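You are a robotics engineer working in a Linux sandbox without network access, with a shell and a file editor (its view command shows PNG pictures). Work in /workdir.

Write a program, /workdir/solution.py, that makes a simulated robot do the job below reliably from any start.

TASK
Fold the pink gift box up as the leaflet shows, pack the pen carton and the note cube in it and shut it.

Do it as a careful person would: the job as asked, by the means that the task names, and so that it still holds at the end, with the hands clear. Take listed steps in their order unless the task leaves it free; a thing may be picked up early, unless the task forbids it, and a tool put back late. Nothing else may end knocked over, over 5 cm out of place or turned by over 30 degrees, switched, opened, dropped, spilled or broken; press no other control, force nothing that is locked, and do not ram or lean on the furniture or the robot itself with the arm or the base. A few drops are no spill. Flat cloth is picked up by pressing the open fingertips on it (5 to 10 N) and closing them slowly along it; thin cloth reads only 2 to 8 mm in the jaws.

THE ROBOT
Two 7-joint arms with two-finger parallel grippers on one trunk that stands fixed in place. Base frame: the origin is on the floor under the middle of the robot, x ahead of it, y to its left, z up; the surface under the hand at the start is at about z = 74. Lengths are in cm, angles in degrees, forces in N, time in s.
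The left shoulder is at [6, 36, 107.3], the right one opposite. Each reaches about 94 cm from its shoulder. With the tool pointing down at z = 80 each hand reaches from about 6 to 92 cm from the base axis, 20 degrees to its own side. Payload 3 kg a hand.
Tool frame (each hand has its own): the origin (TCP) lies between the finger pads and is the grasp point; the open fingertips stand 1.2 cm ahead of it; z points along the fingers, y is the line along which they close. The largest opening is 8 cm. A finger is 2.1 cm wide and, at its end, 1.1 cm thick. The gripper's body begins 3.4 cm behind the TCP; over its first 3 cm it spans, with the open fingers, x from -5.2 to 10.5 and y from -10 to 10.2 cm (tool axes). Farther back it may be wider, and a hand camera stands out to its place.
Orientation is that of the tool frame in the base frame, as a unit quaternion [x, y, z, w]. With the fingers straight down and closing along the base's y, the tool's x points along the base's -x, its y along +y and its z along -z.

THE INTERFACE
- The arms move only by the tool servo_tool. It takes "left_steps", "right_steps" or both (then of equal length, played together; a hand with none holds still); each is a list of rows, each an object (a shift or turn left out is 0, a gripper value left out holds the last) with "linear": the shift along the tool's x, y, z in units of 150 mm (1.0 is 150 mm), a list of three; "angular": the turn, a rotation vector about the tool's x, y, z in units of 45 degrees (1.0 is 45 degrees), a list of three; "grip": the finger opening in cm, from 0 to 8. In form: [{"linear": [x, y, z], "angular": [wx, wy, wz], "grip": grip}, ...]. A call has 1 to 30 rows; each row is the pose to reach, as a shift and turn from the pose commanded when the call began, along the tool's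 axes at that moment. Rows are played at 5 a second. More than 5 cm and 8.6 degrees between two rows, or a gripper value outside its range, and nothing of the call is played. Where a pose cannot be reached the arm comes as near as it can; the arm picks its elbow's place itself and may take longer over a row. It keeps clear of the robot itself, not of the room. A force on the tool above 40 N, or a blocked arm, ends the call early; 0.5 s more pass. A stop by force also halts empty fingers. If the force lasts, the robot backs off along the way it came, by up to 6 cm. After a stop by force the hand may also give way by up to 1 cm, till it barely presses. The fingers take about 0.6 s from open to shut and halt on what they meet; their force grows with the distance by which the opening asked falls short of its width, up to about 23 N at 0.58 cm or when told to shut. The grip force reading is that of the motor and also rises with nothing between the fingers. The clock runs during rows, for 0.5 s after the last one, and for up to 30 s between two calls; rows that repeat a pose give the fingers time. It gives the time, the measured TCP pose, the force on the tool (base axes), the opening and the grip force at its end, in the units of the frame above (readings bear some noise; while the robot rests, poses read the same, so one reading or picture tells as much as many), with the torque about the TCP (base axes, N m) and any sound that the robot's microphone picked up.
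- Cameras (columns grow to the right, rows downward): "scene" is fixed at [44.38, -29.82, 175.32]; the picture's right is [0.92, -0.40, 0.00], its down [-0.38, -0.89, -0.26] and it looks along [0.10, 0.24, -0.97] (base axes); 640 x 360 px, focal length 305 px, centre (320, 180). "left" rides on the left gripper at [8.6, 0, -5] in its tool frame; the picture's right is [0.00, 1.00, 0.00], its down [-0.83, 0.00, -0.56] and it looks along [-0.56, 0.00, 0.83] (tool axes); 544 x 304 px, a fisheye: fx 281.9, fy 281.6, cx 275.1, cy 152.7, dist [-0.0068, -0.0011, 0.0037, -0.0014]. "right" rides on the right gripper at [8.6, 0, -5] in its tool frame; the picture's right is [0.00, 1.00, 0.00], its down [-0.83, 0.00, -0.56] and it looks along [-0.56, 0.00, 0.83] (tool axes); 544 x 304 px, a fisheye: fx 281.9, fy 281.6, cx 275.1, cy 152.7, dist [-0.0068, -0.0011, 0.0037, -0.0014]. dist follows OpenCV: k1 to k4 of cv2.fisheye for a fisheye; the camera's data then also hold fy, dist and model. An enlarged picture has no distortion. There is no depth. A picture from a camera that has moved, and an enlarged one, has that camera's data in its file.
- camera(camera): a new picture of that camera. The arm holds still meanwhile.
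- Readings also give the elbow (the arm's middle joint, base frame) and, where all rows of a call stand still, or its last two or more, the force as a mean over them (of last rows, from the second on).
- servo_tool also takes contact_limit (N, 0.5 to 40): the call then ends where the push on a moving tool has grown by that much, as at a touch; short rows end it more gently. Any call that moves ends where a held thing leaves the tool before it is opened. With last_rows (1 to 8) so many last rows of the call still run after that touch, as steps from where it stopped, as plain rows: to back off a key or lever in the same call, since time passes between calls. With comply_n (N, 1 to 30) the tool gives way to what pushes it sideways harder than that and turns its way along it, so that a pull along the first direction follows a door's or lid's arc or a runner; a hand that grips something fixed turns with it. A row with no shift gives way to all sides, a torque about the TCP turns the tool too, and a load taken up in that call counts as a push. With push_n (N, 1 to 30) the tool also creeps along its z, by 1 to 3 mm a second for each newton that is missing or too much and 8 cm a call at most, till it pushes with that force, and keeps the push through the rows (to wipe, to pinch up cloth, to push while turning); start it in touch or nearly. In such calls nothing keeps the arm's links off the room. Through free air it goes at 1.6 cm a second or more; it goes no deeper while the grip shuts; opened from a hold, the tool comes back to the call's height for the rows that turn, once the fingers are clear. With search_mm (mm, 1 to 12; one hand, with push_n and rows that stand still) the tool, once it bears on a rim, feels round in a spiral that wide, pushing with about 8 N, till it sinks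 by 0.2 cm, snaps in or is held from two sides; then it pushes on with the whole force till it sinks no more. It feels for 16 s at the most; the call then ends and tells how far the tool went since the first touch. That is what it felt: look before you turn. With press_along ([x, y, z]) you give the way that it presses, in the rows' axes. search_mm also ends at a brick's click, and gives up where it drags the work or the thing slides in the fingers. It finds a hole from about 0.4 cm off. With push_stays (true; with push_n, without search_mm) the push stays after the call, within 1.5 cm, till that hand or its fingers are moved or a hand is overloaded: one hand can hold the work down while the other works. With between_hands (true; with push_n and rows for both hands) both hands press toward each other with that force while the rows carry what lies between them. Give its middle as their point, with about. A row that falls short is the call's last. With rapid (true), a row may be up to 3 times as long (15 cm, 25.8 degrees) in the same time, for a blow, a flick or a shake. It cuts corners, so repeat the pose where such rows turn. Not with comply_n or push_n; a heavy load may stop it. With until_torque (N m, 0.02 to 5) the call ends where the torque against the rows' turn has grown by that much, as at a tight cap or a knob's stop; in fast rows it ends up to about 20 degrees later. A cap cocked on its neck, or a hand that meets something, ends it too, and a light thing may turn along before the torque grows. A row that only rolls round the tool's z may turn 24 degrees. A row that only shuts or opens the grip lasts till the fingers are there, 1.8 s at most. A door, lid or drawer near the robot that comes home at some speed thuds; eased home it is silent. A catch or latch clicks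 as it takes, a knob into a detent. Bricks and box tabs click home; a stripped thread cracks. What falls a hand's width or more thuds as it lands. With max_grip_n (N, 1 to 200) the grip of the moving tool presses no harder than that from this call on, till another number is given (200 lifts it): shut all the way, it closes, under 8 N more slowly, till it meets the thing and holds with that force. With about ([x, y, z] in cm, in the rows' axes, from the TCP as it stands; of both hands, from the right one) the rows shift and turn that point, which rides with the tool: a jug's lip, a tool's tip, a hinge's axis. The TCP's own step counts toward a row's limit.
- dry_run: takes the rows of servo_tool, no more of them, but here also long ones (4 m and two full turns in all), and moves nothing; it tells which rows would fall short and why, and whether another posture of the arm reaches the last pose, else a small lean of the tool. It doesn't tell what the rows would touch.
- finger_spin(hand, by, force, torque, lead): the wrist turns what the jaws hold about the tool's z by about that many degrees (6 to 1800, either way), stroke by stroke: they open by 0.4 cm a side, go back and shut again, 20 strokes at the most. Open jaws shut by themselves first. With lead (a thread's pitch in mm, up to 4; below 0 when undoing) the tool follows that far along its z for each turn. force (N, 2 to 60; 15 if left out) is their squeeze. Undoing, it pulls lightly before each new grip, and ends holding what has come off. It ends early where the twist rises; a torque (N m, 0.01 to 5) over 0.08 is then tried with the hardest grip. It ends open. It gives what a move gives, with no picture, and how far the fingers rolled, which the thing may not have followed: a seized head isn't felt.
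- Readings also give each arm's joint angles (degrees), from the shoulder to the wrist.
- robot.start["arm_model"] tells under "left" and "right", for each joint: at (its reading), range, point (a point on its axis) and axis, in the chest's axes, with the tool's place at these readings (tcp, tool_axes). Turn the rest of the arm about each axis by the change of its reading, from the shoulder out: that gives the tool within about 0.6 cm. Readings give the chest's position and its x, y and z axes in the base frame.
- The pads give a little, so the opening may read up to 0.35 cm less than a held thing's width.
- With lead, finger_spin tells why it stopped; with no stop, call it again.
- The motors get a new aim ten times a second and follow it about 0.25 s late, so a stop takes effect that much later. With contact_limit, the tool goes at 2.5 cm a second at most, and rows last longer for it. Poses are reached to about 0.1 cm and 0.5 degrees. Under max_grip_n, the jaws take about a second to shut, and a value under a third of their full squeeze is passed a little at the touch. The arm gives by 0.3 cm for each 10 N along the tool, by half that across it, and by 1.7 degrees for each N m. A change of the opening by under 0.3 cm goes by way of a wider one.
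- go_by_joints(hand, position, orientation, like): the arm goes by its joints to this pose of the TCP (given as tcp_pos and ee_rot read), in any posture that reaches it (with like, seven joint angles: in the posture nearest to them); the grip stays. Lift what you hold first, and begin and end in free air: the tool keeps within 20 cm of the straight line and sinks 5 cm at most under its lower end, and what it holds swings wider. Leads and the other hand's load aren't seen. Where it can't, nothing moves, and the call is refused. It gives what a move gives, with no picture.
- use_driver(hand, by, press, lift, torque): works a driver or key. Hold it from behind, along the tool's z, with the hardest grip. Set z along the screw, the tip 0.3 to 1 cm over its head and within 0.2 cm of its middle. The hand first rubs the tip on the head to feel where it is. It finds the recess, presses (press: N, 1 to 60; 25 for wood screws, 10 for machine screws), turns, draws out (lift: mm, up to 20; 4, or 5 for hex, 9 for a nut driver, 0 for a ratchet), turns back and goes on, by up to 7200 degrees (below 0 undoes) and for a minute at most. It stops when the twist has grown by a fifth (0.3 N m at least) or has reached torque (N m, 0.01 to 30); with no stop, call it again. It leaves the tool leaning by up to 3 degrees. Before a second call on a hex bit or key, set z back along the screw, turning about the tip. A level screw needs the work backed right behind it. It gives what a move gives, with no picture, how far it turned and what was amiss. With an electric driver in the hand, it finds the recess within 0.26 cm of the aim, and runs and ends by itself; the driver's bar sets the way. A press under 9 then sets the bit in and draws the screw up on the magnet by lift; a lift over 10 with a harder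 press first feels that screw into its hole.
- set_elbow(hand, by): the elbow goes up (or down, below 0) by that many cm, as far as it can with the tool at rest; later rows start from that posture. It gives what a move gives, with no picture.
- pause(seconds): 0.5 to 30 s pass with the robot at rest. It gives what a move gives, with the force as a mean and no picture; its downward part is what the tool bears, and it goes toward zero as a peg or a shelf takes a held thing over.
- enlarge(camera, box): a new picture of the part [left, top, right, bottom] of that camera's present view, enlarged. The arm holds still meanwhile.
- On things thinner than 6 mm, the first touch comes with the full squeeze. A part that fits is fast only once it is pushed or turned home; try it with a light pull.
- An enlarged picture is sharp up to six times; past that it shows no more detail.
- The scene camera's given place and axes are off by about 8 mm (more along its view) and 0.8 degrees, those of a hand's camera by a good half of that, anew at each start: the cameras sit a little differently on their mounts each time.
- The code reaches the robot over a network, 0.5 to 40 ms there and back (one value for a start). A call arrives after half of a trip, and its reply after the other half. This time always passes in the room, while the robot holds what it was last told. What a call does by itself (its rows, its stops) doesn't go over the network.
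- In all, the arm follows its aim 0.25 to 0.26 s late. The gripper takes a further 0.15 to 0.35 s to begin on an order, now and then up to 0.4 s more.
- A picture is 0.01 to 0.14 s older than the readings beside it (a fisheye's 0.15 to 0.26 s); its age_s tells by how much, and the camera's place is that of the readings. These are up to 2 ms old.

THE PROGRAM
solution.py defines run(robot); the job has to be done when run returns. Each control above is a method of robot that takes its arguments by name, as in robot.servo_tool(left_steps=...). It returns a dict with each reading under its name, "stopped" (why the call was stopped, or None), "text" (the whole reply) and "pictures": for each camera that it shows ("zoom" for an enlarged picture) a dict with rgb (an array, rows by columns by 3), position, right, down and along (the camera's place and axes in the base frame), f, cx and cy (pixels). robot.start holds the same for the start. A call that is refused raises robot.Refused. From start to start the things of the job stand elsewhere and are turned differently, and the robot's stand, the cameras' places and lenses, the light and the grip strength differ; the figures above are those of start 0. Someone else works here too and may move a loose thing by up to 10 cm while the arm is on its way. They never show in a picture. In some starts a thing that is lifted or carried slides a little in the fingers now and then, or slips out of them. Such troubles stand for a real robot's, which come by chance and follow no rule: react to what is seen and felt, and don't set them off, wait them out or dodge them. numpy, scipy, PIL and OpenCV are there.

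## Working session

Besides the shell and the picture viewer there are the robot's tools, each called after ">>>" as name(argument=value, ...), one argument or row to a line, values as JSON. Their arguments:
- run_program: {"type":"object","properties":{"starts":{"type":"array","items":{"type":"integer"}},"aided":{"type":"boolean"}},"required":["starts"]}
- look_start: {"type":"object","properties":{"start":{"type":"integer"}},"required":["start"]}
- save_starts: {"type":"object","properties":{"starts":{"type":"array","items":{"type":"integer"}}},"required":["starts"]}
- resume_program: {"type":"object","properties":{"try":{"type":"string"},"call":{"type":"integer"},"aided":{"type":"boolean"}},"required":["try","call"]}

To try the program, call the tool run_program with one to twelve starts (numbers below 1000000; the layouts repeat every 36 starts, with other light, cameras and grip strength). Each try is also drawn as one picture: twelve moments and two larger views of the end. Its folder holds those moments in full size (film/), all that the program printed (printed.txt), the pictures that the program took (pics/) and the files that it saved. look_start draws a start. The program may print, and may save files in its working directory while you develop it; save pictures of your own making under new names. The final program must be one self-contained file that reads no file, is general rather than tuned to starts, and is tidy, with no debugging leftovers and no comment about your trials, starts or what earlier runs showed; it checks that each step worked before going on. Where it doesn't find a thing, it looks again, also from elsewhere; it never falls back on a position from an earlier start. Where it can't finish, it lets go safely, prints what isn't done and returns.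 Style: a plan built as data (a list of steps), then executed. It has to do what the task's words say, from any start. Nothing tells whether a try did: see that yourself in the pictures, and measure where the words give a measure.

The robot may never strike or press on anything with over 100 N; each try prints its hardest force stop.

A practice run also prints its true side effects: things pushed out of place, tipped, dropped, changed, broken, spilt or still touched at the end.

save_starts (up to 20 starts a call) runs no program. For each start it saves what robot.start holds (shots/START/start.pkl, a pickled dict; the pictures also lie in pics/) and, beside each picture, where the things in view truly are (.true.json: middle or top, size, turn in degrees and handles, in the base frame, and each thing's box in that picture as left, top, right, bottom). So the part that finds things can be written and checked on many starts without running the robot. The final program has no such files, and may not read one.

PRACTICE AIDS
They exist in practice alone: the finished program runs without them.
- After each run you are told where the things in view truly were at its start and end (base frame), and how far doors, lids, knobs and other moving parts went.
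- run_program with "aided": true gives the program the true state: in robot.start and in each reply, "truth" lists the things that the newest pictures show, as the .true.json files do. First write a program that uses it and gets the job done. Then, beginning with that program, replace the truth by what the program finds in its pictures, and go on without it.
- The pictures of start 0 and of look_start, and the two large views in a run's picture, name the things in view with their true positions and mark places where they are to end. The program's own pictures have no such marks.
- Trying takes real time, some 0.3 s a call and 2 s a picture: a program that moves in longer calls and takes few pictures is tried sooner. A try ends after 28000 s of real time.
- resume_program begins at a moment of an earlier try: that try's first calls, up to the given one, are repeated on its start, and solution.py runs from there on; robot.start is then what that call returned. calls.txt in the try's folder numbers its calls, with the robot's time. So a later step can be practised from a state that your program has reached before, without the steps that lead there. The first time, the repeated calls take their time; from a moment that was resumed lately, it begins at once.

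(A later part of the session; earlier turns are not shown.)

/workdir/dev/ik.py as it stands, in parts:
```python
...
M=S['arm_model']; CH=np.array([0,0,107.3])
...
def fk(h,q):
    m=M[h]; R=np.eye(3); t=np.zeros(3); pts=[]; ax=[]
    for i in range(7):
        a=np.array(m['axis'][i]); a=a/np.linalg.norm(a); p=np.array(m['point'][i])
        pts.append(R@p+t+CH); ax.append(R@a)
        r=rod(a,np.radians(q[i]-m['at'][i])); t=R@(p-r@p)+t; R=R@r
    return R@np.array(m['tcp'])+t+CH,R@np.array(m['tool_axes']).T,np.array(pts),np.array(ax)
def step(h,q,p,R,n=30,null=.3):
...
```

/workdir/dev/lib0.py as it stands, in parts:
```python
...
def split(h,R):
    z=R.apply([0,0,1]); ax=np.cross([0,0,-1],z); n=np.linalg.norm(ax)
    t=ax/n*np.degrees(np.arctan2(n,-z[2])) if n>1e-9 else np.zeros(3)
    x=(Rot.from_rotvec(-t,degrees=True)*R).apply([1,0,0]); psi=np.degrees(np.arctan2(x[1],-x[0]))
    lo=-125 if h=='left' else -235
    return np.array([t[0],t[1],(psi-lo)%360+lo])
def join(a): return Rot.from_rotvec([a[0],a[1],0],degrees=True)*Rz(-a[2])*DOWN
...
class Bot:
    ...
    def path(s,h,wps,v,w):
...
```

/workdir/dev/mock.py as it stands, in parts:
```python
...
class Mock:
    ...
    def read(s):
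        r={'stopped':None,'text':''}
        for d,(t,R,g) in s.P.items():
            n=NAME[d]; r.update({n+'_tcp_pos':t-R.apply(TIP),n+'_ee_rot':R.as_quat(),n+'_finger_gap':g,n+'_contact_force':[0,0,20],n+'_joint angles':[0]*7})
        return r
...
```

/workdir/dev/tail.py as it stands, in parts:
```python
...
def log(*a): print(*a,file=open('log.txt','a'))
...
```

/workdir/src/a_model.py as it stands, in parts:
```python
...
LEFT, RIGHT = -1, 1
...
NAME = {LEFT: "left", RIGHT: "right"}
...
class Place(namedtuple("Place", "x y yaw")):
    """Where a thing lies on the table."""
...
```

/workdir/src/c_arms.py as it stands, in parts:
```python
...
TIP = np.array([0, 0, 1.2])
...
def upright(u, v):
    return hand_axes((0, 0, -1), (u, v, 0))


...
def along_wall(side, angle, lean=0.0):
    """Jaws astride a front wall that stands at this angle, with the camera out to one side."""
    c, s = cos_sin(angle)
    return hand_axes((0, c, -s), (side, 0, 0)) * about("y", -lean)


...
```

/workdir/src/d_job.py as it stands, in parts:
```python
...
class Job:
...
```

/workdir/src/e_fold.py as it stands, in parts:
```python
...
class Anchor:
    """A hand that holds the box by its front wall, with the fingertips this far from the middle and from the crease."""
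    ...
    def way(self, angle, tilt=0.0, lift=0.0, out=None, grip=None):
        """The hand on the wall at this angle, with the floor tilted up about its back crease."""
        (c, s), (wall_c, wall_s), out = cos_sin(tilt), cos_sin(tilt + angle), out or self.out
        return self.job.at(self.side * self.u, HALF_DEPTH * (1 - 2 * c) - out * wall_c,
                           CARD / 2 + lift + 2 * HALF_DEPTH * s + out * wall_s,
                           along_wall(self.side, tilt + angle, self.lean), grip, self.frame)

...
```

```bash
cd /workdir; dev/s.sh 4; for d in $(ls -d runs/* | tail -4); do echo $d; sed -n '/^== 31/,$p' $d/log.txt | cut -c1-150 | grep -v search | sed -n 5,26p; done
```

```text
runs/078_start18
== 0 look over the table after call 0 t=0 box(57.4, 25.2, -55.0, 0) 
   places [[48.2, 5.5], [47.0, 5.5], [50.0, 5.5]]
== 4 lift the front wall after call 74 t=110.2 box(47.9, 22.3, -89.0, 0) 
== 5 carry the box onto the table after call 86 t=144.6 box(48.0, 22.3, -89.0, 0) 
  #87 r(11.8,-10.1,14.0) g3.98 
  #88 r(7.5,-11.0,6.2) g3.98 
    fit_box [47.9 22.2 -89] err [-0.1 -0.1 0] share 0.87 {}
  #90 r(7.5,-7.4,2.0) g3.98 
  #91 r(7.5,-7.4,2.0) g0.27 fw=50
  #92 r(7.5,-6.9,2.4) g0.28 fw=61
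  #93 r(7.5,-7.0,2.4) g0.27 
  #94 r(7.7,-6.9,2.4) g0.27 box(47.2, 5.5, -90.0, 0) 
! #95 r(7.7,-7.3,2.2) g0.27 J[ 98  46 -42 152   1 -33 -22] right hand out of reach, approached as far as the arm can: row 2 (row 2: joint 6 at its end (1 is at the shoulder); short by 0.4 cm and 5.0 degrees) fw=54
FAILED 5 carry the box onto the table OutOfReach("a pose is out of the arm's reach") 

runs/078_start2
== 0 look over the table after call 0 t=0 box(60.8, -9.7, -23.0, 0) 
   places [[48.2, 0.0], [47.0, 0.0], [50.0, 0.0]]
== 4 lift the front wall after call 55 t=92.7 box(48.2, -1.3, -90.0, 0) 
== 12 fold the left inner wall over after call 133 t=290.6 box(50.0, 0.2, -90.0, 0) bw=68 fw=73 lbe=62 lfe=69 liw=1 low=38 lwt=1 rbe=-1 rfe=-1
  #134 l(-28.1,-2.0,12.0) g4.59 [rF[0 0 4]] 
  #135 l(-27.1,-1.0,10.9) g4.59 [rF[0 0 5]] 
  #136 l(-14.4,-1.0,10.5) F[-2 0 2] g4.56 [rF[0 1 5]] lbe=86 lfe=86 low=81 lwt=4
  #137 r(7.2,-5.9,2.5) F[-1 -1 8] g0.27 fw=88 lfe=88 liw=4 low=79
! #138 l(-9.8,-1.0,8.8) g4.6 J[ 11  17  19 137 -12  27  40] stopped in row 12 (left hand): the arm was blocked (arm near the other arm); the commanded pose is now the measured one lbe=96 lfe=90 liw=11 low=90 lwt=38
FAILED 12 fold the left inner wall over Blocked('the hand was blocked') 

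runs/078_start30
== 0 look over the table after call 0 t=0 box(39.9, 9.7, -99.0, 0) 
   places [[37.4, 6.0], [41.5, 6.0], [48.5, 6.0]]
== 4 lift the front wall after call 57 t=86.1 box(37.3, 7.2, -90.0, 0) 
   ['llw=94', 'rlw=95']
== 31 shut the lid after call 303 t=612.9 box(48.6, 6.1, -89.0, 0) lbe=90 lfe=90 liw=98 llw=94 low=90 lwt=81 rbe=90 rfe=90 riw=98 rlw=95 row=90 rwt=81
  #304 l(-0.2,16.0,25.0) g0.0 r(-0.0,-13.0,9.1) g3.94 
  #305 l(0.1,16.4,11.8) g0.0 r(-0.0,-8.2,6.5) g3.94 
  #306 r(0.0,-6.2,5.6) g3.94 box(48.6, 6.1, -90.0, 0) l=-30
  #307 l(-0.1,1.9,9.1) F[-1 2 4] g0.0 box(48.6, 6.2, -89.0, 0) bw=90 l=55
  #308 r(0.0,-11.8,12.9) g3.94 
    fit_box [48.5 6.1 -89.5] err [-0.1 -0.1 -0.5] share 0.88 {'lid': 54, 'flap': 49}
  #310 r(0.0,-4.6,8.8) F[-1 -3 0] g3.94 box(50.4, 6.2, -90.0, 0) l=62 tf=77
  #311 l(-0.1,0.5,7.5) g0.0 r(0.0,-5.8,6.7) g3.94 l=76 tf=54
  #312 r(-0.0,-8.9,3.9) g3.94 tf=48
  #313 l(-0.1,-0.1,6.3) F[0 0 4] g0.0 TOUCH l=86 tf=37
  #314 [lF[0 1 5]] r(0.0,-6.6,3.9) g3.94 tf=51
  #315 l(-0.2,0.2,26.3) g0.0 r(0.2,-14.9,10.8) g3.94 box(50.1, 6.2, -90.0, 0) l=51 tf=48
  #316 l(-16.0,4.2,27.1) g0.0 r(11.9,-15.8,16.0) g3.94 
  #317 l(-27.1,-4.7,24.1) g7.96 r(27.0,-4.8,23.8) g7.98 
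    fit_box [50.1 6.2 -90.2] err [0 0 -0.2] share 0.84 {'lid': 118}
    fit_box [50 6.2 -90.2] err [-0.1 0 -0.2] share 0.84 {'lid': 64}
    fit_box [50 6.2 -90.2] err [-0.1 0 -0.2] share 0.94 {'lid': 51}
    fit_box [50.1 6.2 -89.9] err [0 0 0.1] share 0.85 {'lid': 41}
    sticking_out 0.027
    sticking_out 0.018
  #323 l(-0.2,3.3,24.9) g0.0 r(-0.1,-13.1,9.2) g4.0 
  #324 l(-0.1,3.1,10.5) g0.0 r(0.1,-8.2,6.5) g4.0 
  #325 r(0.0,-6.2,5.6) g4.0 
  #326 l(0.1,2.2,8.9) g0.0 
  #327 r(-0.2,-11.8,13.0) g4.0 
    fit_box [50 6.1 -90.2] err [0 -0.1 -0.2] share 0.92 {'lid': 53, 'flap': 47}
  #329 r(-0.1,-4.7,8.9) g4.0 box(52.6, 6.1, -90.0, 0) l=67 tf=53
  #330 l(0.1,0.8,7.3) g0.0 r(-0.1,-5.8,6.7) g4.0 box(52.2, 6.2, -90.0, 0) l=78 tf=48
  #331 r(-0.1,-8.9,4.0) g4.0 
  #332 l(0.2,0.3,6.4) g0.0 TOUCH box(51.9, 6.2, -90.0, 0) l=86 tf=37
  #333 r(-0.0,-6.6,4.0) g4.0 fw=90 tf=46
  #334 l(0.2,0.3,26.2) g0.0 r(-0.0,-15.0,11.0) g4.0 l=52 tf=48
  #335 l(-15.9,4.0,27.0) g0.0 r(11.9,-15.9,16.0) g4.0 
  #336 l(-27.0,-4.9,24.0) g7.98 r(26.9,-4.8,24.0) g7.96 
    fit_box [52 6.2 -90.1] err [0.1 0 -0.1] share 0.83 {'lid': 118}
    fit_box [52 6.2 -90.3] err [0.1 0 -0.3] share 0.93 {'lid': 53}
    fit_box [52 6.2 -90.3] err [0.1 0 -0.3] share 0.93 {'lid': 53}
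    fit_box [52 6.2 -90.3] err [0.1 0 -0.3] share 0.93 {'lid': 53}
    sticking_out 0.03
    sticking_out 0.024
  #342 l(0.1,3.3,25.0) g0.01 r(-0.1,-13.1,8.9) g4.0 
  #343 l(0.0,3.3,10.5) g0.01 r(-0.1,-8.1,6.3) g4.0 
  #344 r(-0.1,-6.2,5.8) g4.0 
  #345 l(-0.1,2.2,8.9) F[1 2 2] g0.01 
  #346 r(0.2,-12.0,13.1) g4.0 l=54 tf=45
    fit_box [52 6.1 -89.8] err [0 -0.1 0.2] share 0.88 {'lid': 55, 'flap': 45}
  #348 r(0.2,-4.8,9.0) g4.0 box(54.4, 6.2, -90.0, 0) l=68 tf=52
  #349 l(-0.1,0.8,7.3) g0.01 r(0.2,-5.7,6.8) g4.0 box(54.1, 6.3, -90.0, 0) l=78 tf=48
  #350 r(0.2,-9.0,4.1) g4.0 
  #351 l(-0.1,0.2,6.3) F[0 0 4] g0.01 TOUCH box(53.8, 6.3, -90.0, 0) l=86 tf=37
  #352 r(0.1,-6.6,4.1) g4.0 tf=46
  #353 l(0.0,0.3,26.3) g0.01 r(0.2,-15.0,11.1) g4.0 l=53
  #354 l(-16.0,4.2,27.1) g0.01 r(12.1,-16.0,16.1) g4.0 
  #355 l(-27.0,-4.9,23.9) g8.0 r(27.2,-4.8,24.0) g7.99 
  #356 r(27.2,-4.9,24.0) g7.99 
    fit_box [53.9 6.3 -90] err [0.1 0 0] share 0.83 {'lid': 116}
    fit_box [53.8 6.3 -90.1] err [0 0 -0.1] share 0.95 {'lid': 54}
    fit_box [53.8 6.3 -90.1] err [0 0 -0.1] share 0.94 {'lid': 54}
    fit_box [53.8 6.3 -89.9] err [0 0 0.1] share 0.80 {'lid': 42}
    sticking_out 0.032
    sticking_out 0.018
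FAILED 31 shut the lid Failed('the tuck flap does not go in') 

runs/078_start4
== 0 look over the table after call 0 t=0 box(67.8, 17.1, 177.0, 0) 
   places [[53.2, 0.0], [50.8, 0.0], [52.2, 0.0]]
== 4 lift the front wall after call 80 t=121.4 box(53.2, -0.2, -90.0, 0) 
   ['llw=94', 'rlw=94']
== 31 shut the lid after call 326 t=643.5 box(52.0, 0.0, -90.0, 0) lbe=90 lfe=90 liw=97 llw=94 low=90 lwt=82 rbe=90 rfe=90 riw=98 rlw=94 row=90 rwt=81
  #327 l(-0.1,16.1,25.0) g0.0 r(-0.1,-13.1,9.0) g4.0 
  #328 l(-0.0,16.2,11.9) g0.0 r(0.1,-8.0,6.4) g4.0 l=-37 tf=61
  #329 r(-0.0,-6.2,5.7) F[0 -2 2] g4.0 
  #330 l(0.1,2.1,9.0) F[1 2 2] g0.0 bw=88 l=57 tf=48
  #331 r(-0.1,-11.9,13.1) g4.0 
    fit_box [52 0 -89.9] err [0 -0.1 0.1] share 0.83 {'lid': 55, 'flap': 53}
  #333 r(-0.1,-4.9,8.8) F[-1 -3 0] g4.0 box(53.1, 0.1, -90.0, 0) l=62 tf=83
  #334 l(-0.0,0.7,7.4) F[-2 2 2] g0.0 r(-0.1,-5.8,6.7) F[-1 -2 0] g4.0 box(53.4, 0.0, -90.0, 0) bw=90 l=76 tf=61
  #335 r(-0.1,-8.9,4.0) g4.0 tf=49
  #336 l(0.0,0.1,6.3) F[0 1 3] g0.0 TOUCH box(53.1, 0.0, -90.0, 0) l=86 tf=38
  #337 [lF[0 1 4]] r(-0.1,-6.7,4.1) g4.0 fw=90 tf=54
  #338 l(0.0,0.3,26.2) g0.0 r(-0.1,-14.9,11.0) g4.0 l=51 tf=49
  #339 l(-15.9,4.1,26.9) g0.0 r(11.9,-15.9,16.1) g4.0 
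  #340 l(-27.0,-4.9,24.0) g7.98 r(26.9,-4.8,24.1) g8.0 
    fit_box [53.3 0 -89.8] err [0.1 0 0.2] share 0.71 {'lid': 121}
    fit_box [53.3 0 -89.6] err [0.1 0 0.4] share 0.84 {'lid': 52}
    fit_box [53.3 0 -89.6] err [0.1 0 0.4] share 0.86 {'lid': 52}
    fit_box [53.3 0 -90] err [0.1 0 0] share 0.74 {'lid': 39}
    sticking_out 0.054
    sticking_out 0.016
  #346 l(-0.1,3.4,24.9) g0.01 r(0.2,-13.1,9.0) g4.0 
  #347 l(-0.0,3.3,10.4) g0.01 r(0.0,-8.1,6.4) g4.0 
  #348 r(0.0,-6.2,5.8) g4.0 
  #349 l(-0.0,2.1,9.0) g0.01 
  #350 r(0.0,-12.0,13.0) g4.0 
    fit_box [53.2 -0.1 -89.6] err [0 -0.1 0.4] share 0.89 {'lid': 53, 'flap': 45}
  #352 r(-0.0,-4.8,8.9) g4.0 box(56.0, 0.0, -90.0, 0) l=66 tf=55
  #353 l(0.0,0.8,7.5) g0.01 r(-0.0,-5.8,6.7) g4.0 box(55.6, 0.0, -90.0, 0) l=76 tf=49
  #354 r(-0.2,-9.0,4.0) g4.0 
  #355 l(0.0,0.2,6.3) F[-3 4 16] g0.01 box(55.2, 0.0, -90.0, 0) l=86 tf=36
  #356 [lF[-2 4 17]] r(-0.1,-6.7,4.1) g4.0 tf=43
  #357 l(0.1,-0.2,25.5) g0.01 r(0.0,-15.0,11.0) g4.0 box(54.6, -0.1, -90.0, 0) l=53 tf=45
  #358 l(-15.9,4.1,27.2) g0.01 r(11.9,-15.9,16.0) g4.0 
  #359 l(-27.0,-4.9,24.1) g7.99 r(27.0,-4.9,24.0) g7.99 
    fit_box [54.7 -0.1 -90] err [0.1 0 0] share 0.75 {'lid': 123}
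    fit_box [54.7 -0.1 -89.9] err [0.1 0 0.1] share 0.88 {'lid': 54}
    fit_box [54.7 -0.1 -89.9] err [0.1 0 0.1] share 0.88 {'lid': 54}
    fit_box [54.8 -0.1 -90.1] err [0.2 0 -0.1] share 0.78 {'lid': 40}
    sticking_out 0.054
    sticking_out 0.019
  #365 l(-0.1,3.3,24.9) g0.01 r(-0.1,-13.1,9.1) g4.0 
  #366 l(-0.0,3.2,10.4) g0.01 r(0.1,-8.0,6.5) g4.0 
  #367 r(-0.1,-6.3,5.6) g4.0 
  #368 l(-0.0,2.1,9.0) g0.01 
  #369 r(0.0,-12.0,12.9) g4.0 
    fit_box [54.7 -0.2 -89.7] err [0 -0.1 0.3] share 0.88 {'lid': 54, 'flap': 43}
  #371 r(-0.2,-4.9,8.8) g4.0 box(57.5, 0.0, -90.0, 0) l=67 tf=54
  #372 l(0.0,0.7,7.5) g0.01 r(-0.1,-5.9,6.7) g4.0 box(57.1, 0.0, -90.0, 0) l=77 tf=49
  #373 r(-0.1,-9.0,3.9) g4.0 
  #374 l(0.0,0.1,6.2) F[-3 3 15] g0.01 box(56.7, 0.0, -90.0, 0) l=87 tf=38
  #375 [lF[-2 4 16]] r(-0.1,-6.7,3.9) g4.0 tf=43
  #376 l(-0.0,-0.2,25.5) g0.01 r(0.0,-15.0,10.9) g4.0 box(56.0, -0.1, -90.0, 0) l=54 tf=45
  #377 l(-15.9,4.2,27.1) g0.01 r(11.9,-16.0,16.0) g4.0 
  #378 l(-27.0,-4.9,24.0) g7.96 r(27.0,-4.9,23.9) g7.99 
  #379 r(27.0,-4.9,24.0) g7.99 
    fit_box [56.2 -0.1 -90.3] err [0.2 0 -0.3] share 0.76 {'lid': 126}
    fit_box [56.1 -0.1 -90.2] err [0.1 0 -0.2] share 0.78 {'lid': 70}
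    fit_box [56.1 -0.1 -90.1] err [0.1 0 -0.1] share 0.90 {'lid': 55}
    fit_box [56.2 -0.1 -90.3] err [0.2 0 -0.3] share 0.78 {'lid': 40}
    sticking_out 0.052
    sticking_out 0.012
FAILED 31 shut the lid Failed('the tuck flap does not go in') 

runs/078_start18
runs/078_start2
runs/078_start30
  #307 l(-0.1,1.9,9.1) F[-1 2 4] g0.0 box(48.6, 6.2, -89.0, 0) bw=90 l=55
  #308 r(0.0,-11.8,12.9) g3.94 
    fit_box [48.5 6.1 -89.5] err [-0.1 -0.1 -0.5] share 0.88 {'lid': 54, 'flap': 49}
  #310 r(0.0,-4.6,8.8) F[-1 -3 0] g3.94 box(50.4, 6.2, -90.0, 0) l=62 tf=77
  #311 l(-0.1,0.5,7.5) g0.0 r(0.0,-5.8,6.7) g3.94 l=76 tf=54
  #312 r(-0.0,-8.9,3.9) g3.94 tf=48
  #313 l(-0.1,-0.1,6.3) F[0 0 4] g0.0 TOUCH l=86 tf=37
  #314 [lF[0 1 5]] r(0.0,-6.6,3.9) g3.94 tf=51
  #315 l(-0.2,0.2,26.3) g0.0 r(0.2,-14.9,10.8) g3.94 box(50.1, 6.2, -90.0, 0) l=51 tf=48
  #316 l(-16.0,4.2,27.1) g0.0 r(11.9,-15.8,16.0) g3.94 
  #317 l(-27.1,-4.7,24.1) g7.96 r(27.0,-4.8,23.8) g7.98 
    fit_box [50.1 6.2 -90.2] err [0 0 -0.2] share 0.84 {'lid': 118}
    fit_box [50 6.2 -90.2] err [-0.1 0 -0.2] share 0.84 {'lid': 64}
    fit_box [50 6.2 -90.2] err [-0.1 0 -0.2] share 0.94 {'lid': 51}
    fit_box [50.1 6.2 -89.9] err [0 0 0.1] share 0.85 {'lid': 41}
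    sticking_out 0.027
    sticking_out 0.018
  #323 l(-0.2,3.3,24.9) g0.0 r(-0.1,-13.1,9.2) g4.0 
  #324 l(-0.1,3.1,10.5) g0.0 r(0.1,-8.2,6.5) g4.0 
  #325 r(0.0,-6.2,5.6) g4.0 
  #326 l(0.1,2.2,8.9) g0.0 
  #327 r(-0.2,-11.8,13.0) g4.0 
runs/078_start4
  #330 l(0.1,2.1,9.0) F[1 2 2] g0.0 bw=88 l=57 tf=48
  #331 r(-0.1,-11.9,13.1) g4.0 
    fit_box [52 0 -89.9] err [0 -0.1 0.1] share 0.83 {'lid': 55, 'flap': 53}
  #333 r(-0.1,-4.9,8.8) F[-1 -3 0] g4.0 box(53.1, 0.1, -90.0, 0) l=62 tf=83
  #334 l(-0.0,0.7,7.4) F[-2 2 2] g0.0 r(-0.1,-5.8,6.7) F[-1 -2 0] g4.0 box(53.4, 0.0, -90.0, 0) bw=90 l=76 tf=61
  #335 r(-0.1,-8.9,4.0) g4.0 tf=49
  #336 l(0.0,0.1,6.3) F[0 1 3] g0.0 TOUCH box(53.1, 0.0, -90.0, 0) l=86 tf=38
  #337 [lF[0 1 4]] r(-0.1,-6.7,4.1) g4.0 fw=90 tf=54
  #338 l(0.0,0.3,26.2) g0.0 r(-0.1,-14.9,11.0) g4.0 l=51 tf=49
  #339 l(-15.9,4.1,26.9) g0.0 r(11.9,-15.9,16.1) g4.0 
  #340 l(-27.0,-4.9,24.0) g7.98 r(26.9,-4.8,24.1) g8.0 
    fit_box [53.3 0 -89.8] err [0.1 0 0.2] share 0.71 {'lid': 121}
    fit_box [53.3 0 -89.6] err [0.1 0 0.4] share 0.84 {'lid': 52}
    fit_box [53.3 0 -89.6] err [0.1 0 0.4] share 0.86 {'lid': 52}
    fit_box [53.3 0 -90] err [0.1 0 0] share 0.74 {'lid': 39}
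    sticking_out 0.054
    sticking_out 0.016
  #346 l(-0.1,3.4,24.9) g0.01 r(0.2,-13.1,9.0) g4.0 
  #347 l(-0.0,3.3,10.4) g0.01 r(0.0,-8.1,6.4) g4.0 
  #348 r(0.0,-6.2,5.8) g4.0 
  #349 l(-0.0,2.1,9.0) g0.01 
  #350 r(0.0,-12.0,13.0) g4.0 
```

```bash
cd /workdir; sed -n '/^def tuck_flap_in/,/^def shut_lid/p' runs/073_start2/solution.py
for s in 2 18; do echo $s; awk '$1>=56' runs/078_start$s/jlog.txt | cut -c1-110 | sed 's/servo_tool//' | awk -v s=$s '(s==18 && $1>=74)||(s==2 && $1<=140)' ; done; grep '^==' runs/078_start2/log.txt | cut -c1-60
```

```text
def tuck_flap_in(job):
    """Bend the flap under from the front, lower it behind the front wall, and press the lid. Tells whether it went home."""
    arms = job.arms
    arms.move(RIGHT, *(at_front(job, *spot) for spot in ((-8.6, 12.6), (-7.6, 11.2), (-6.6, 10.2), (-5.8, 9.6), (-5.3, 9.3))),
              STILL, speed=0.5)
    ajar = sweep(35, 15, 2)
    arms.together({LEFT: [behind_lid(job, angle) for angle in ajar],
                   RIGHT: [at_front(job, np.interp(angle, (15, 35), (-5.95, -5.3)), 6.2 + (angle - 15) * 0.157) for angle in ajar]})
    arms.move(RIGHT, at_front(job, -9, 6.2), at_front(job, -9, 4), speed=1)
    shut = WALL + CARD / 2 + corner_drop(arms.aim[LEFT].turn)
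    arms.move(LEFT, job.at(0, -0.3, shut - 0.5), speed=0.25, contact_limit=16)
    home = arms.pose(LEFT).tip[2] - TABLE < shut + 0.3
    arms.move(RIGHT, at_front(job, -6.6, 4), STILL, STILL, speed=0.4, contact_limit=5)
    arms.together({LEFT: [arms.shifted(LEFT, (0, 0, 1)), arms.shifted(LEFT, (0, 0, 20))],
                   RIGHT: [at_front(job, -9, 4.5), at_front(job, -15, 11)]}, speed=2)
    arms.together({LEFT: [job.at(-16, 4, 27, upright(-1, 1))], RIGHT: [job.at(12, -16, 16, upright(0.5, 1))]})
    return home


def shut_lid(job):
2
56 l [9, 14, 3, 131, -1, 36, -77] 0.0 r [63, 20, -4, 145, -104, 38, -21] 0.0 
57 l [14, 39, 24, 106, -4, 55, -140] 0.0 r [63, 20, -4, 145, -104, 38, -21] 0.1 
58 l [15, 42, 24, 108, -6, 49, -140] 0.0 r [63, 20, -4, 145, -104, 38, -21] 0.0 
59 l [16, 44, 23, 107, -6, 48, -140] 0.0 r [63, 20, -4, 145, -104, 38, -21] 0.0 
61 l [16, 44, 23, 107, -6, 48, -140] 0.0 r [62, 33, -6, 136, -113, 37, -12] 0.1 
62 l [16, 44, 23, 107, -6, 48, -140] 0.1 r [62, 29, -6, 139, -111, 36, -16] 0.1 
63 l [16, 44, 23, 107, -7, 48, -140] 0.1 r [62, 20, -5, 144, -104, 34, -24] 0.0 
64 l [6, 3, 8, 137, -1, 39, -75] 0.0 r [62, 20, -5, 144, -104, 34, -24] 0.0 
65 l [6, 4, 8, 137, -1, 39, -75] 0.1 r [26, 2, -9, 140, 0, 39, -72] 0.1 
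68 l [6, 4, 8, 137, -1, 39, -75] 0.1 r [34, -6, 1, 157, 0, 29, -55] 0.0 
69 l [6, 4, 8, 137, -1, 39, -75] 0.1 r [29, 12, 13, 152, -140, 29, 84] 0.0 
71 l [6, 4, 8, 137, -1, 39, -75] 0.0 r [29, 22, 10, 146, -147, 31, 88] 0.0 
72 l [6, 4, 8, 137, -1, 39, -75] 0.0 r [29, 22, 10, 146, -147, 31, 88] 21.4 
73 l [6, 4, 8, 137, -1, 39, -75] 0.0 r [26, 23, 8, 139, -146, 14, 84] 20.8 
74 l [6, 4, 8, 137, -1, 39, -75] 0.0 r [26, 23, 8, 139, -146, 14, 84] 21.1 
75 l [6, 4, 8, 137, -1, 39, -75] 0.1 r [28, 23, 8, 140, -142, 15, 82] 21.4 
76 l [-6, 36, 31, 116, 4, 41, -164] 16.1 r [28, 23, 8, 140, -142, 15, 82] 20.9 
77 l [-4, 42, 29, 114, 2, 37, -164] 16.6 r [28, 23, 8, 140, -142, 15, 82] 21.0 
78 l [-4, 43, 28, 114, 1, 36, -164] 16.4 r [28, 23, 8, 140, -142, 15, 82] 20.6 
79 l [-4, 44, 28, 114, 1, 36, -164] 16.7 r [28, 23, 8, 140, -142, 15, 82] 21.4 
80 l [-4, 44, 28, 114, 1, 36, -164] 16.4 r [-37, 41, 67, 125, -22, 53, -44] 21.0 
81 l [-4, 44, 28, 114, 1, 36, -164] 16.7 r [-15, 20, 41, 148, -55, 7, -14] 20.7 
82 l [-4, 41, 28, 114, 3, 37, -164] 16.9 r [-15, 20, 42, 149, -54, 7, -14] 20.5 
83 l [12, -7, 12, 146, 2, 41, -68] 0.1 r [-15, 20, 42, 149, -54, 8, -14] 21.1 
84 l [12, -7, 12, 146, 2, 41, -68] 0.0 r [2, 26, 31, 143, -135, 22, 68] 20.6 
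86 l [12, -7, 12, 146, 2, 41, -68] 0.1 r [-29, 51, 55, 128, -26, 47, -43] 20.8 
87 l [21, 18, 14, 142, -13, 21, -44] 16.5 r [-29, 51, 55, 128, -26, 47, -43] 21.2 
88 l [22, 20, 13, 142, -14, 20, -43] 16.3 r [-29, 51, 55, 128, -26, 47, -43] 21.6 
89 l [22, 20, 13, 142, -14, 20, -43] 16.8 r [-29, 51, 55, 128, -26, 47, -43] 21.1 
90 l [22, 20, 13, 142, -14, 20, -43] 16.5 r [-29, 51, 55, 128, -26, 47, -43] 0.0 
91 l [22, 20, 13, 142, -14, 20, -43] 16.4 r [-32, 48, 60, 124, -22, 54, -44] 0.0 
92 l [22, 20, 13, 142, -14, 20, -43] 16.4 r [-56, 27, 68, 149, -35, 22, -48] 0.1 
93 l [22, 23, 12, 139, -15, 19, -44] 16.8 r [-57, 27, 68, 149, -35, 22, -48] 0.1 
94 l [22, 23, 12, 139, -15, 19, -44] 16.9 r [-32, 35, 40, 142, -49, 13, -40] 0.1 
95 l [22, 23, 12, 139, -15, 19, -44] 16.4 r [-30, 36, 37, 142, -50, 12, -39] 0.1 
97 l [20, 7, 19, 148, -6, 25, -46] 16.5 r [-30, 36, 37, 142, -50, 12, -39] 0.0 
98 l [24, 52, 1, 66, -1, 58, 26] 16.9 r [-30, 36, 37, 142, -50, 12, -39] 0.0 
99 l [25, 60, 1, 65, -1, 51, 26] 16.5 r [-30, 36, 37, 142, -50, 12, -39] 0.0 
100 l [37, 8, 10, 146, -3, 26, 48] 16.7 r [-30, 36, 37, 142, -50, 12, -39] 0.1 
102 l [13, 7, -3, 120, 0, 53, 9] 16.7 r [-30, 36, 37, 142, -50, 12, -39] 0.1 
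103 l [13, 7, -3, 120, 0, 53, 9] 16.0 r [-99, 24, 111, 156, -38, 39, -45] 0.1 
104 l [17, -24, -3, 156, -2, 48, 15] 0.0 r [-126, 32, 139, 156, -26, 53, 34] 0.0 
105 l [17, -24, -3, 156, -2, 48, 15] 0.0 r [11, -25, 3, 157, 2, 48, 13] 0.1 go_by_joints
108 l [17, -24, -3, 156, -2, 48, 15] 0.0 r [42, -2, 3, 155, 0, 27, -45] 0.0 
109 l [17, -24, -3, 156, -2, 48, 15] 0.2 r [29, 12, 15, 154, 28, 0, -75] 0.1 
111 l [17, -24, -3, 156, -2, 48, 15] 0.1 r [24, 24, 19, 150, 27, -8, -77] 0.1 
112 l [17, -24, -3, 156, -2, 48, 15] 0.0 r [24, 24, 19, 151, 27, -8, -77] 21.2 
113 l [17, -24, -3, 156, -2, 48, 15] 0.1 r [24, 23, 18, 148, 33, 1, -83] 20.8 
114 l [17, -24, -3, 156, -2, 48, 15] 0.1 r [24, 23, 18, 148, 33, 1, -83] 20.7 
115 l [17, -24, -3, 156, -2, 48, 15] 0.2 r [25, 24, 14, 143, 30, 5, -83] 20.5 
116 l [17, -24, -3, 156, -2, 48, 15] 0.1 r [25, 24, 14, 143, 30, 4, -83] 21.1 
118 l [17, 12, -12, 150, 84, 58, 22] 0.0 r [25, 24, 14, 143, 30, 4, -82] 20.7 
119 l [19, 28, -10, 143, 95, 58, 12] 0.0 r [25, 24, 14, 143, 30, 4, -82] 20.9 
120 l [22, 32, -6, 133, 96, 55, 19] 0.5 r [25, 25, 14, 143, 30, 4, -82] 20.9 
121 l [20, 36, -9, 125, 91, 58, 24] 0.2 r [25, 25, 14, 143, 30, 4, -82] 21.2 
122 l [22, 34, -6, 128, 94, 55, 23] 1.5 r [25, 25, 14, 143, 30, 4, -82] 21.1 
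123 l [18, 32, -9, 133, 90, 58, 19] 0.1 r [25, 25, 14, 143, 30, 4, -82] 20.7 
124 l [24, 33, -5, 130, 98, 54, 22] 0.2 r [25, 25, 14, 143, 30, 4, -82] 20.9 
126 l [17, 21, -15, 144, 80, 51, 21] 16.6 r [25, 25, 14, 143, 30, 4, -82] 21.2 
127 l [17, 21, -15, 144, 80, 51, 21] 16.2 r [27, 28, 18, 149, 31, -20, -82] 20.7 
128 l [17, 21, -15, 144, 80, 51, 21] 16.2 r [28, 17, 10, 144, 29, 13, -80] 21.1 
129 l [19, 27, -15, 141, 85, 52, 17] 16.4 r [28, 18, 10, 144, 29, 13, -80] 21.1 
130 l [21, 27, -12, 141, 88, 50, 18] 16.8 r [28, 18, 9, 144, 29, 13, -80] 21.4 
131 l [21, 27, -12, 141, 88, 50, 18] 17.0 r [26, 28, 18, 149, 32, -20, -83] 20.8 
132 l [18, 13, -15, 146, 74, 51, 29] 16.6 r [27, 28, 18, 149, 32, -20, -83] 20.5 
134 l [26, 2, -17, 151, 34, 28, 68] 0.2 r [27, 28, 18, 149, 32, -20, -83] 20.6 
135 l [25, 6, -13, 150, 3, 25, 9] 0.0 r [27, 28, 18, 149, 32, -20, -83] 20.5 
136 l [39, 11, -12, 142, 5, 27, 23] 0.2 r [26, 28, 18, 149, 32, -20, -83] 21.2 
137 l [39, 12, -12, 142, 5, 27, 23] 0.1 r [27, 24, 13, 143, 35, 5, -86] 20.6 
138 l [11, 17, 19, 137, -12, 27, 40] 0.0 r [27, 24, 13, 143, 35, 5, -86] 21.1 
18
75 l [-13, 11, 46, 170, -140, 48, -10] 0.1 r [34, 25, -2, 113, 1, 43, -60] 0.0 
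76 l [-13, 11, 46, 170, -140, 48, -10] 0.1 r [37, 64, 21, 57, -4, 74, -130] 0.2 
77 l [-13, 11, 46, 170, -140, 48, -10] 0.1 r [38, 66, 21, 60, -5, 69, -130] 0.0 
78 l [-13, 11, 46, 170, -140, 48, -10] 0.1 r [38, 67, 21, 61, -5, 67, -130] 0.0 
80 l [-12, 32, 34, 162, -150, 60, -15] 0.0 r [38, 67, 21, 61, -5, 67, -130] 0.0 
81 l [-13, 25, 37, 164, -148, 55, -15] 0.2 r [38, 67, 21, 61, -5, 67, -130] 0.3 
82 l [-15, 11, 44, 167, -142, 43, -13] 0.0 r [38, 67, 21, 60, -5, 67, -130] 0.1 
83 l [-15, 11, 44, 167, -142, 43, -13] 0.0 r [34, 16, 1, 119, 0, 45, -56] 0.0 
84 l [34, -2, -42, 144, -2, 38, -95] 0.1 r [34, 16, 1, 119, 0, 45, -56] 0.2 
87 l [34, -2, -42, 144, -2, 38, -95] 0.1 r [50, 17, 5, 125, -2, 38, -34] 0.2 
88 l [34, -2, -42, 144, -2, 38, -96] 0.1 r [110, 45, -54, 124, -76, -2, 55] 0.1 
90 l [34, -2, -42, 144, -2, 38, -96] 0.1 r [108, 60, -57, 116, -76, -12, 63] 0.0 
91 l [34, -2, -42, 144, -2, 38, -96] 0.0 r [108, 60, -58, 116, -76, -12, 63] 22.0 
92 l [34, -2, -42, 144, -2, 38, -96] 0.0 r [78, 41, -28, 118, -68, 0, 35] 22.0 
93 l [34, -2, -42, 144, -2, 38, -96] 0.0 r [78, 41, -28, 118, -68, 0, 35] 22.1 
94 l [34, -2, -42, 144, -2, 38, -96] 0.1 r [102, 51, -58, 147, -40, -33, 13] 21.5 
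95 l [34, -2, -42, 144, -2, 38, -96] 0.1 r [98, 46, -42, 152, 1, -33, -22] 21.7 
== 0 look over the table after call 0 t=0 box(60.8, -9.7, -2
== 1 set the pen carton aside after call 10 t=11.1 box(60.8,
== 2 set the note cube aside after call 21 t=39.7 box(60.8, 
== 3 slide the flat box to the table's edge after call 21 t=
== 4 lift the front wall after call 55 t=92.7 box(48.2, -1.3
== 5 carry the box onto the table after call 67 t=125.3 box(
== 6 bend the back crease after call 75 t=137.9 box(47.0, 0.
== 7 stand the front wall up after call 85 t=158.3 box(47.1,
== 8 stand the back wall up after call 97 t=193.8 box(47.1, 
== 9 hold the box with the right hand after call 107 t=234.3
== 10 fold the left ears in after call 117 t=250.6 box(50.0,
== 11 raise the left side after call 126 t=276.5 box(50.0, 0
== 12 fold the left inner wall over after call 133 t=290.6 b
```

```bash
cd /workdir; cat > dev/cap.py <<'P'
import sys,re; sys.path.insert(0,'/workdir/dev')
from ik import *
np.set_printoptions(precision=1,suppress=True,linewidth=200)
def parts(h,q):
    P,R,pts,ax=fk(h,q); s=-1 if h=='left' else 1; j6=pts[5]; n=s*ax[5]; a5=ax[4]*np.sign(ax[4]@(j6-pts[3]))
    z=R[:,2]; y=R[:,1]; x=R[:,0]; top=P-z*21
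    return {'bulge':(j6+n*3,j6+n*8.5,4.5),'strut':(j6+n*8-a5*5,j6+n*8-a5*20,3),'fore':(j6-a5*22,j6-a5*32,6),'elbow':(pts[3]-ax[3]*6,pts[3]+ax[3]*6,6),
            'l6':(j6,top,4.5),'l7':(P-z*25,P-z*12,4.4),'hand':(P-z*7-y*6.5,P-z*7+y*6.5,3.6),'cam':(P-z*6.5+x*9.3,P-z*8+x*3,1.6),'black':(P-z*6.2-x*3.6,P-z*6.2,1.8)}
def gap(ql,qr):
    A,B=parts('left',ql),parts('right',qr); t=np.linspace(0,1,9)[:,None]; best=(99,)
    for a,(p,q,r) in A.items():
        for b,(u,v,w) in B.items():
            d=np.linalg.norm((p+(q-p)*t)[:,None]-(u+(v-u)*t)[None],axis=-1).min()-r-w
            if d<best[0]: best=(round(d,1),a,b)
    return best
def margin(h,q):
    rg=np.array(M[h]['range']); m=np.minimum(q-rg[:,0],rg[:,1]-q); return m.min(),m.argmin()+1
def scan(d,lim=4):
    steps=[(int(m[2]),m[1]) for m in re.finditer(r'== (\d+) .*after call (\d+)',open(d+'/log.txt').read())]; out={}; mar={}
    for l in open(d+'/jlog.txt'):
        n=int(l.split()[0]); ql,qr=[np.array(eval(x)) for x in re.findall(r'\[[^\]]*\]',l)]; st=[s for c,s in steps if c<n][-1]
        g=gap(ql,qr)
        if g[0]<lim and g[0]<out.get(st,(99,))[0]: out[st]=(*g,n)
        for h,q in (('left',ql),('right',qr)):
            m,j=margin(h,q)
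            if m<8 and m<mar.get((st,h[0]),(99,))[0]: mar[st,h[0]]=(m,f'J{j}',n)
    print(d,'gaps',' '.join(f"{k}:{v[0]}({v[1]}/{v[2]}#{v[3]})" for k,v in out.items())); print('   limits',' '.join(f"{k[0]}{k[1]}:{v[1]}={v[0]:.0f}#{v[2]}" for k,v in mar.items()))
if __name__=='__main__':
    if len(sys.argv)>1:
        for d in sys.argv[1:]: scan(d)
    else:
        for a,b in (([34.1, 19.8, -2.3, 147.3, 64.8, 10.8, -122.1],[59.6, 30.8, -18.3, 134.3, -11.8, 5.6, 56.6]),([19.7, 21.1, 16.4, 149.0, 46.1, 3.4, -101.4],[53.2, 27.4, -17.4, 139.5, -32.4, 2.9, 71.1]),([9.7, 7.2, 20.4, 140.6, -4.5, 32.6, -56.6],[-103.5, -47.1, 130.0, 118.8, 62.4, 73.5, -101.4]),([11,17,19,137,-12,27,40],[27,24,13,143,35,5,-86]),([39,12,-12,142,5,27,23],[27,24,13,143,35,5,-86])): print(gap(a,b))
P
python3 dev/cap.py; python3 dev/cap.py runs/078*
```

```text
(np.float64(3.0), 'bulge', 'l7')
(np.float64(4.4), 'black', 'hand')
(np.float64(3.0), 'bulge', 'strut')
(np.float64(5.1), 'bulge', 'bulge')
(np.float64(6.8), 'bulge', 'bulge')
runs/078_start18 gaps 
   limits 4l:J4=4#75 5r:J6=0#94
runs/078_start2 gaps 
   limits 
runs/078_start30 gaps 19:3.5(hand/hand#187) 22:3.3(hand/hand#203) 27:2.4(bulge/l7#250) 31:2.7(black/cam#314)
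   limits 8l:J4=7#105 24l:J4=5#223
runs/078_start4 gaps 19:2.3(hand/hand#211) 22:2.7(hand/hand#228) 27:2.8(bulge/l7#272) 31:3.1(black/cam#375)
   limits 
```

```bash
cd /workdir; cat > dev/post.py <<'P'
import sys,glob; sys.path.insert(0,'/workdir/dev')
for f in sorted(glob.glob('/workdir/src/*.py')): exec(open(f).read())
import cap,ik
from ik import fk,M
np.set_printoptions(precision=0,suppress=True,linewidth=200)
class J:
    at=Job.at
def tcp(w): return w.tip-w.turn.apply(TIP),w.turn.as_matrix()
def near(h,w,like):
    p,R=tcp(w); rg=np.array(M[h]['range'],float)
    def f(q):
        P,Q,_,_=fk(h,q); return np.r_[(P-p)*30,Rotation.from_matrix(R@Q.T).as_rotvec()*1000,(q-like)*.02]
    return least_squares(f,np.clip(like,rg[:,0]+1,rg[:,1]-1),bounds=rg.T).x
def walk(h,q,ways,n=12):
    for w in ways:
        p,R=tcp(w); P,Q,_,_=fk(h,q); rv=Rotation.from_matrix(Q.T@R).as_rotvec()
        for k in range(1,n+1): q,e,a,pts=ik.step(h,q,P+(p-P)*k/n,Q@Rotation.from_rotvec(rv*k/n).as_matrix(),4 if k<n else 12,null=0)
        yield q,e
def job(x,y):
    j=J(); j.box=Place(x,y,-90); return j
def swing(h,a,b):
    P=np.array([fk(h,a+(b-a)*t)[0] for t in np.linspace(0,1,11)]); L=P[0]+(P[-1]-P[0])*np.linspace(0,1,11)[:,None]; return (P-L)[np.linalg.norm(P-L,axis=1).argmax()]
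P
cat > /tmp/t.py <<'P'
exec(open('/workdir/dev/post.py').read())
print('imitation check'); j=job(50,0); A=Anchor(j,RIGHT,7,12)
for q,e in walk('right',np.array([11,-25,3,157,2,48,13.]),[j.at(22,-12,20,upright(1,0)),j.at(7,-12,13,upright(1,0)),A.way(82,out=7.8),A.way(82),A.way(88),A.way(73)]): print(q,round(e,1))
j=job(48,22.3); A=Anchor(j,RIGHT,7.5,11); A2=Anchor(job(47,5.5),RIGHT,7.5,11)
for q,e in walk('right',np.array([50,17,5,125,-2,38,-34.]),[A.way(50,out=7.8),A.way(50),A.way(62),A2.way(62)]): print(q,round(e,1))
for like in ([0,20,35,150,-20,15,-35],[-10,25,45,145,-30,20,-25]):
  for side,x,y in ((RIGHT,48,0),(RIGHT,55,0),(RIGHT,50,10.5),(LEFT,48,6),(LEFT,55,0),(LEFT,50,10.5)):
    h=NAME[side]; j=job(x,y); A=Anchor(j,side,7,12); q=near(h,j.at(side*7,-12,13,along_wall(side,84,12)),np.array(like,float))
    print(h,x,y,q,*[q for q,e in walk(h,q,[A.way(82,out=7.8),A.way(88),A.way(73),A.way(88)])][1:])
P
python3 /tmp/t.py
```

```text
imitation check
[ 31. -24.  -8. 163.  -5.  41. -63.] 0.0
[ 40.   1.   2. 150.  -0.  28. -48.] 0.0
[ 27.  14.  14. 150.  23.   2. -74.] 0.0
[ 24.  25.  16. 147.  23.  -5. -77.] 0.0
[ 21.  25.  17. 144.  23.   4. -77.] 0.0
[ 29.  27.  14. 150.  25. -19. -76.] 0.0
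[107.  43. -51. 123. -76.   1.  55.] 0.0
[105.  56. -54. 115. -78.  -7.  63.] 0.0
[ 78.  41. -27. 118. -66.   1.  34.] 0.0
[104.  53. -60. 146. -44. -31.  19.] 1.3
right 48 0 [ 14.  -3.  34. 160.  29.  11. -71.] [ 15.  24.  22. 148.   8.   1. -65.] [ 37.  26.   6. 153.  14. -20. -64.] [ 14.  24.  22. 148.   7.   1. -63.]
right 55 0 [-16.   7.  52. 151.   4.  12. -59.] [  1.  31.  26. 136. -19.   9. -48.] [ 37.  29.  -7. 143. -20. -14. -40.] [  1.  31.  27. 136. -21.   9. -47.]
right 50 10.5 [  6.  12.  41. 145. -17.  14. -29.] [ 14.  34.  26. 131. -31.  11. -26.] [ 58.  32. -17. 135. -43.  -9.  -3.] [ 13.  35.  26. 131. -32.  11. -25.]
left 48 6 [ 25.  -8.  18. 166.  38.  12. -84.] [  19.   21.   18.  150.   49.    3. -104.] [  -6.   35.   46.  154.   47.  -31. -109.] [  21.   21.   16.  149.   52.    4. -106.]
left 55 0 [-16.   7.  52. 151.   4.  12. -59.] [  1.  31.  26. 136. -19.   9. -48.] [ 37.  29.  -6. 143. -20. -14. -40.] [  1.  31.  27. 136. -21.   9. -47.]
left 50 10.5 [ 22.  -9.  12. 167.  39.  14. -93.] [  20.   20.   11.  149.   55.    7. -115.] [ -22.   39.   54.  154.   51.  -31. -123.] [  17.   20.   14.  149.   53.    6. -113.]
right 48 0 [-58.  18.  89. 158. -47.  15. -16.] [-16.  34.  40. 142. -65.  12.  -9.] [  -3.   30.   30.  138. -117.   11.   45.] [-14.  33.  38. 142. -62.  10. -11.]
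right 55 0 [-38.  15.  69. 150. -26.  14. -37.] [-11.  36.  35. 134. -43.  13. -31.] [ 46.  32. -23. 136. -63. -16.   2.] [-13.  36.  36. 134. -45.  14. -29.]
right 50 10.5 [ -6.  16.  51. 144. -29.  16. -20.] [  6.  37.  32. 129. -44.  13. -17.] [ 47.  32. -10. 128. -77.  -4.  26.] [  7.  37.  32. 129. -43.  13. -17.]
left 48 6 [-76.  28.  96. 163. -61.  21. -14.] [-36.  38.  49. 145. -77.  17.  -9.] [ -33.   36.   49.  145. -121.   19.   33.] [-33.  37.  47. 146. -75.  15. -10.]
left 55 0 [-38.  15.  69. 150. -26.  14. -37.] [-11.  36.  35. 134. -43.  13. -31.] [ 46.  32. -23. 136. -63. -16.   2.] [-13.  36.  36. 134. -45.  14. -29.]
left 50 10.5 [-85.  32.  96. 163. -62.  23. -23.] [-45.  40.  52. 146. -76.  19. -18.] [ -44.   39.   51.  145. -121.   18.   24.] [-43.  38.  50. 146. -73.  17. -19.]
```

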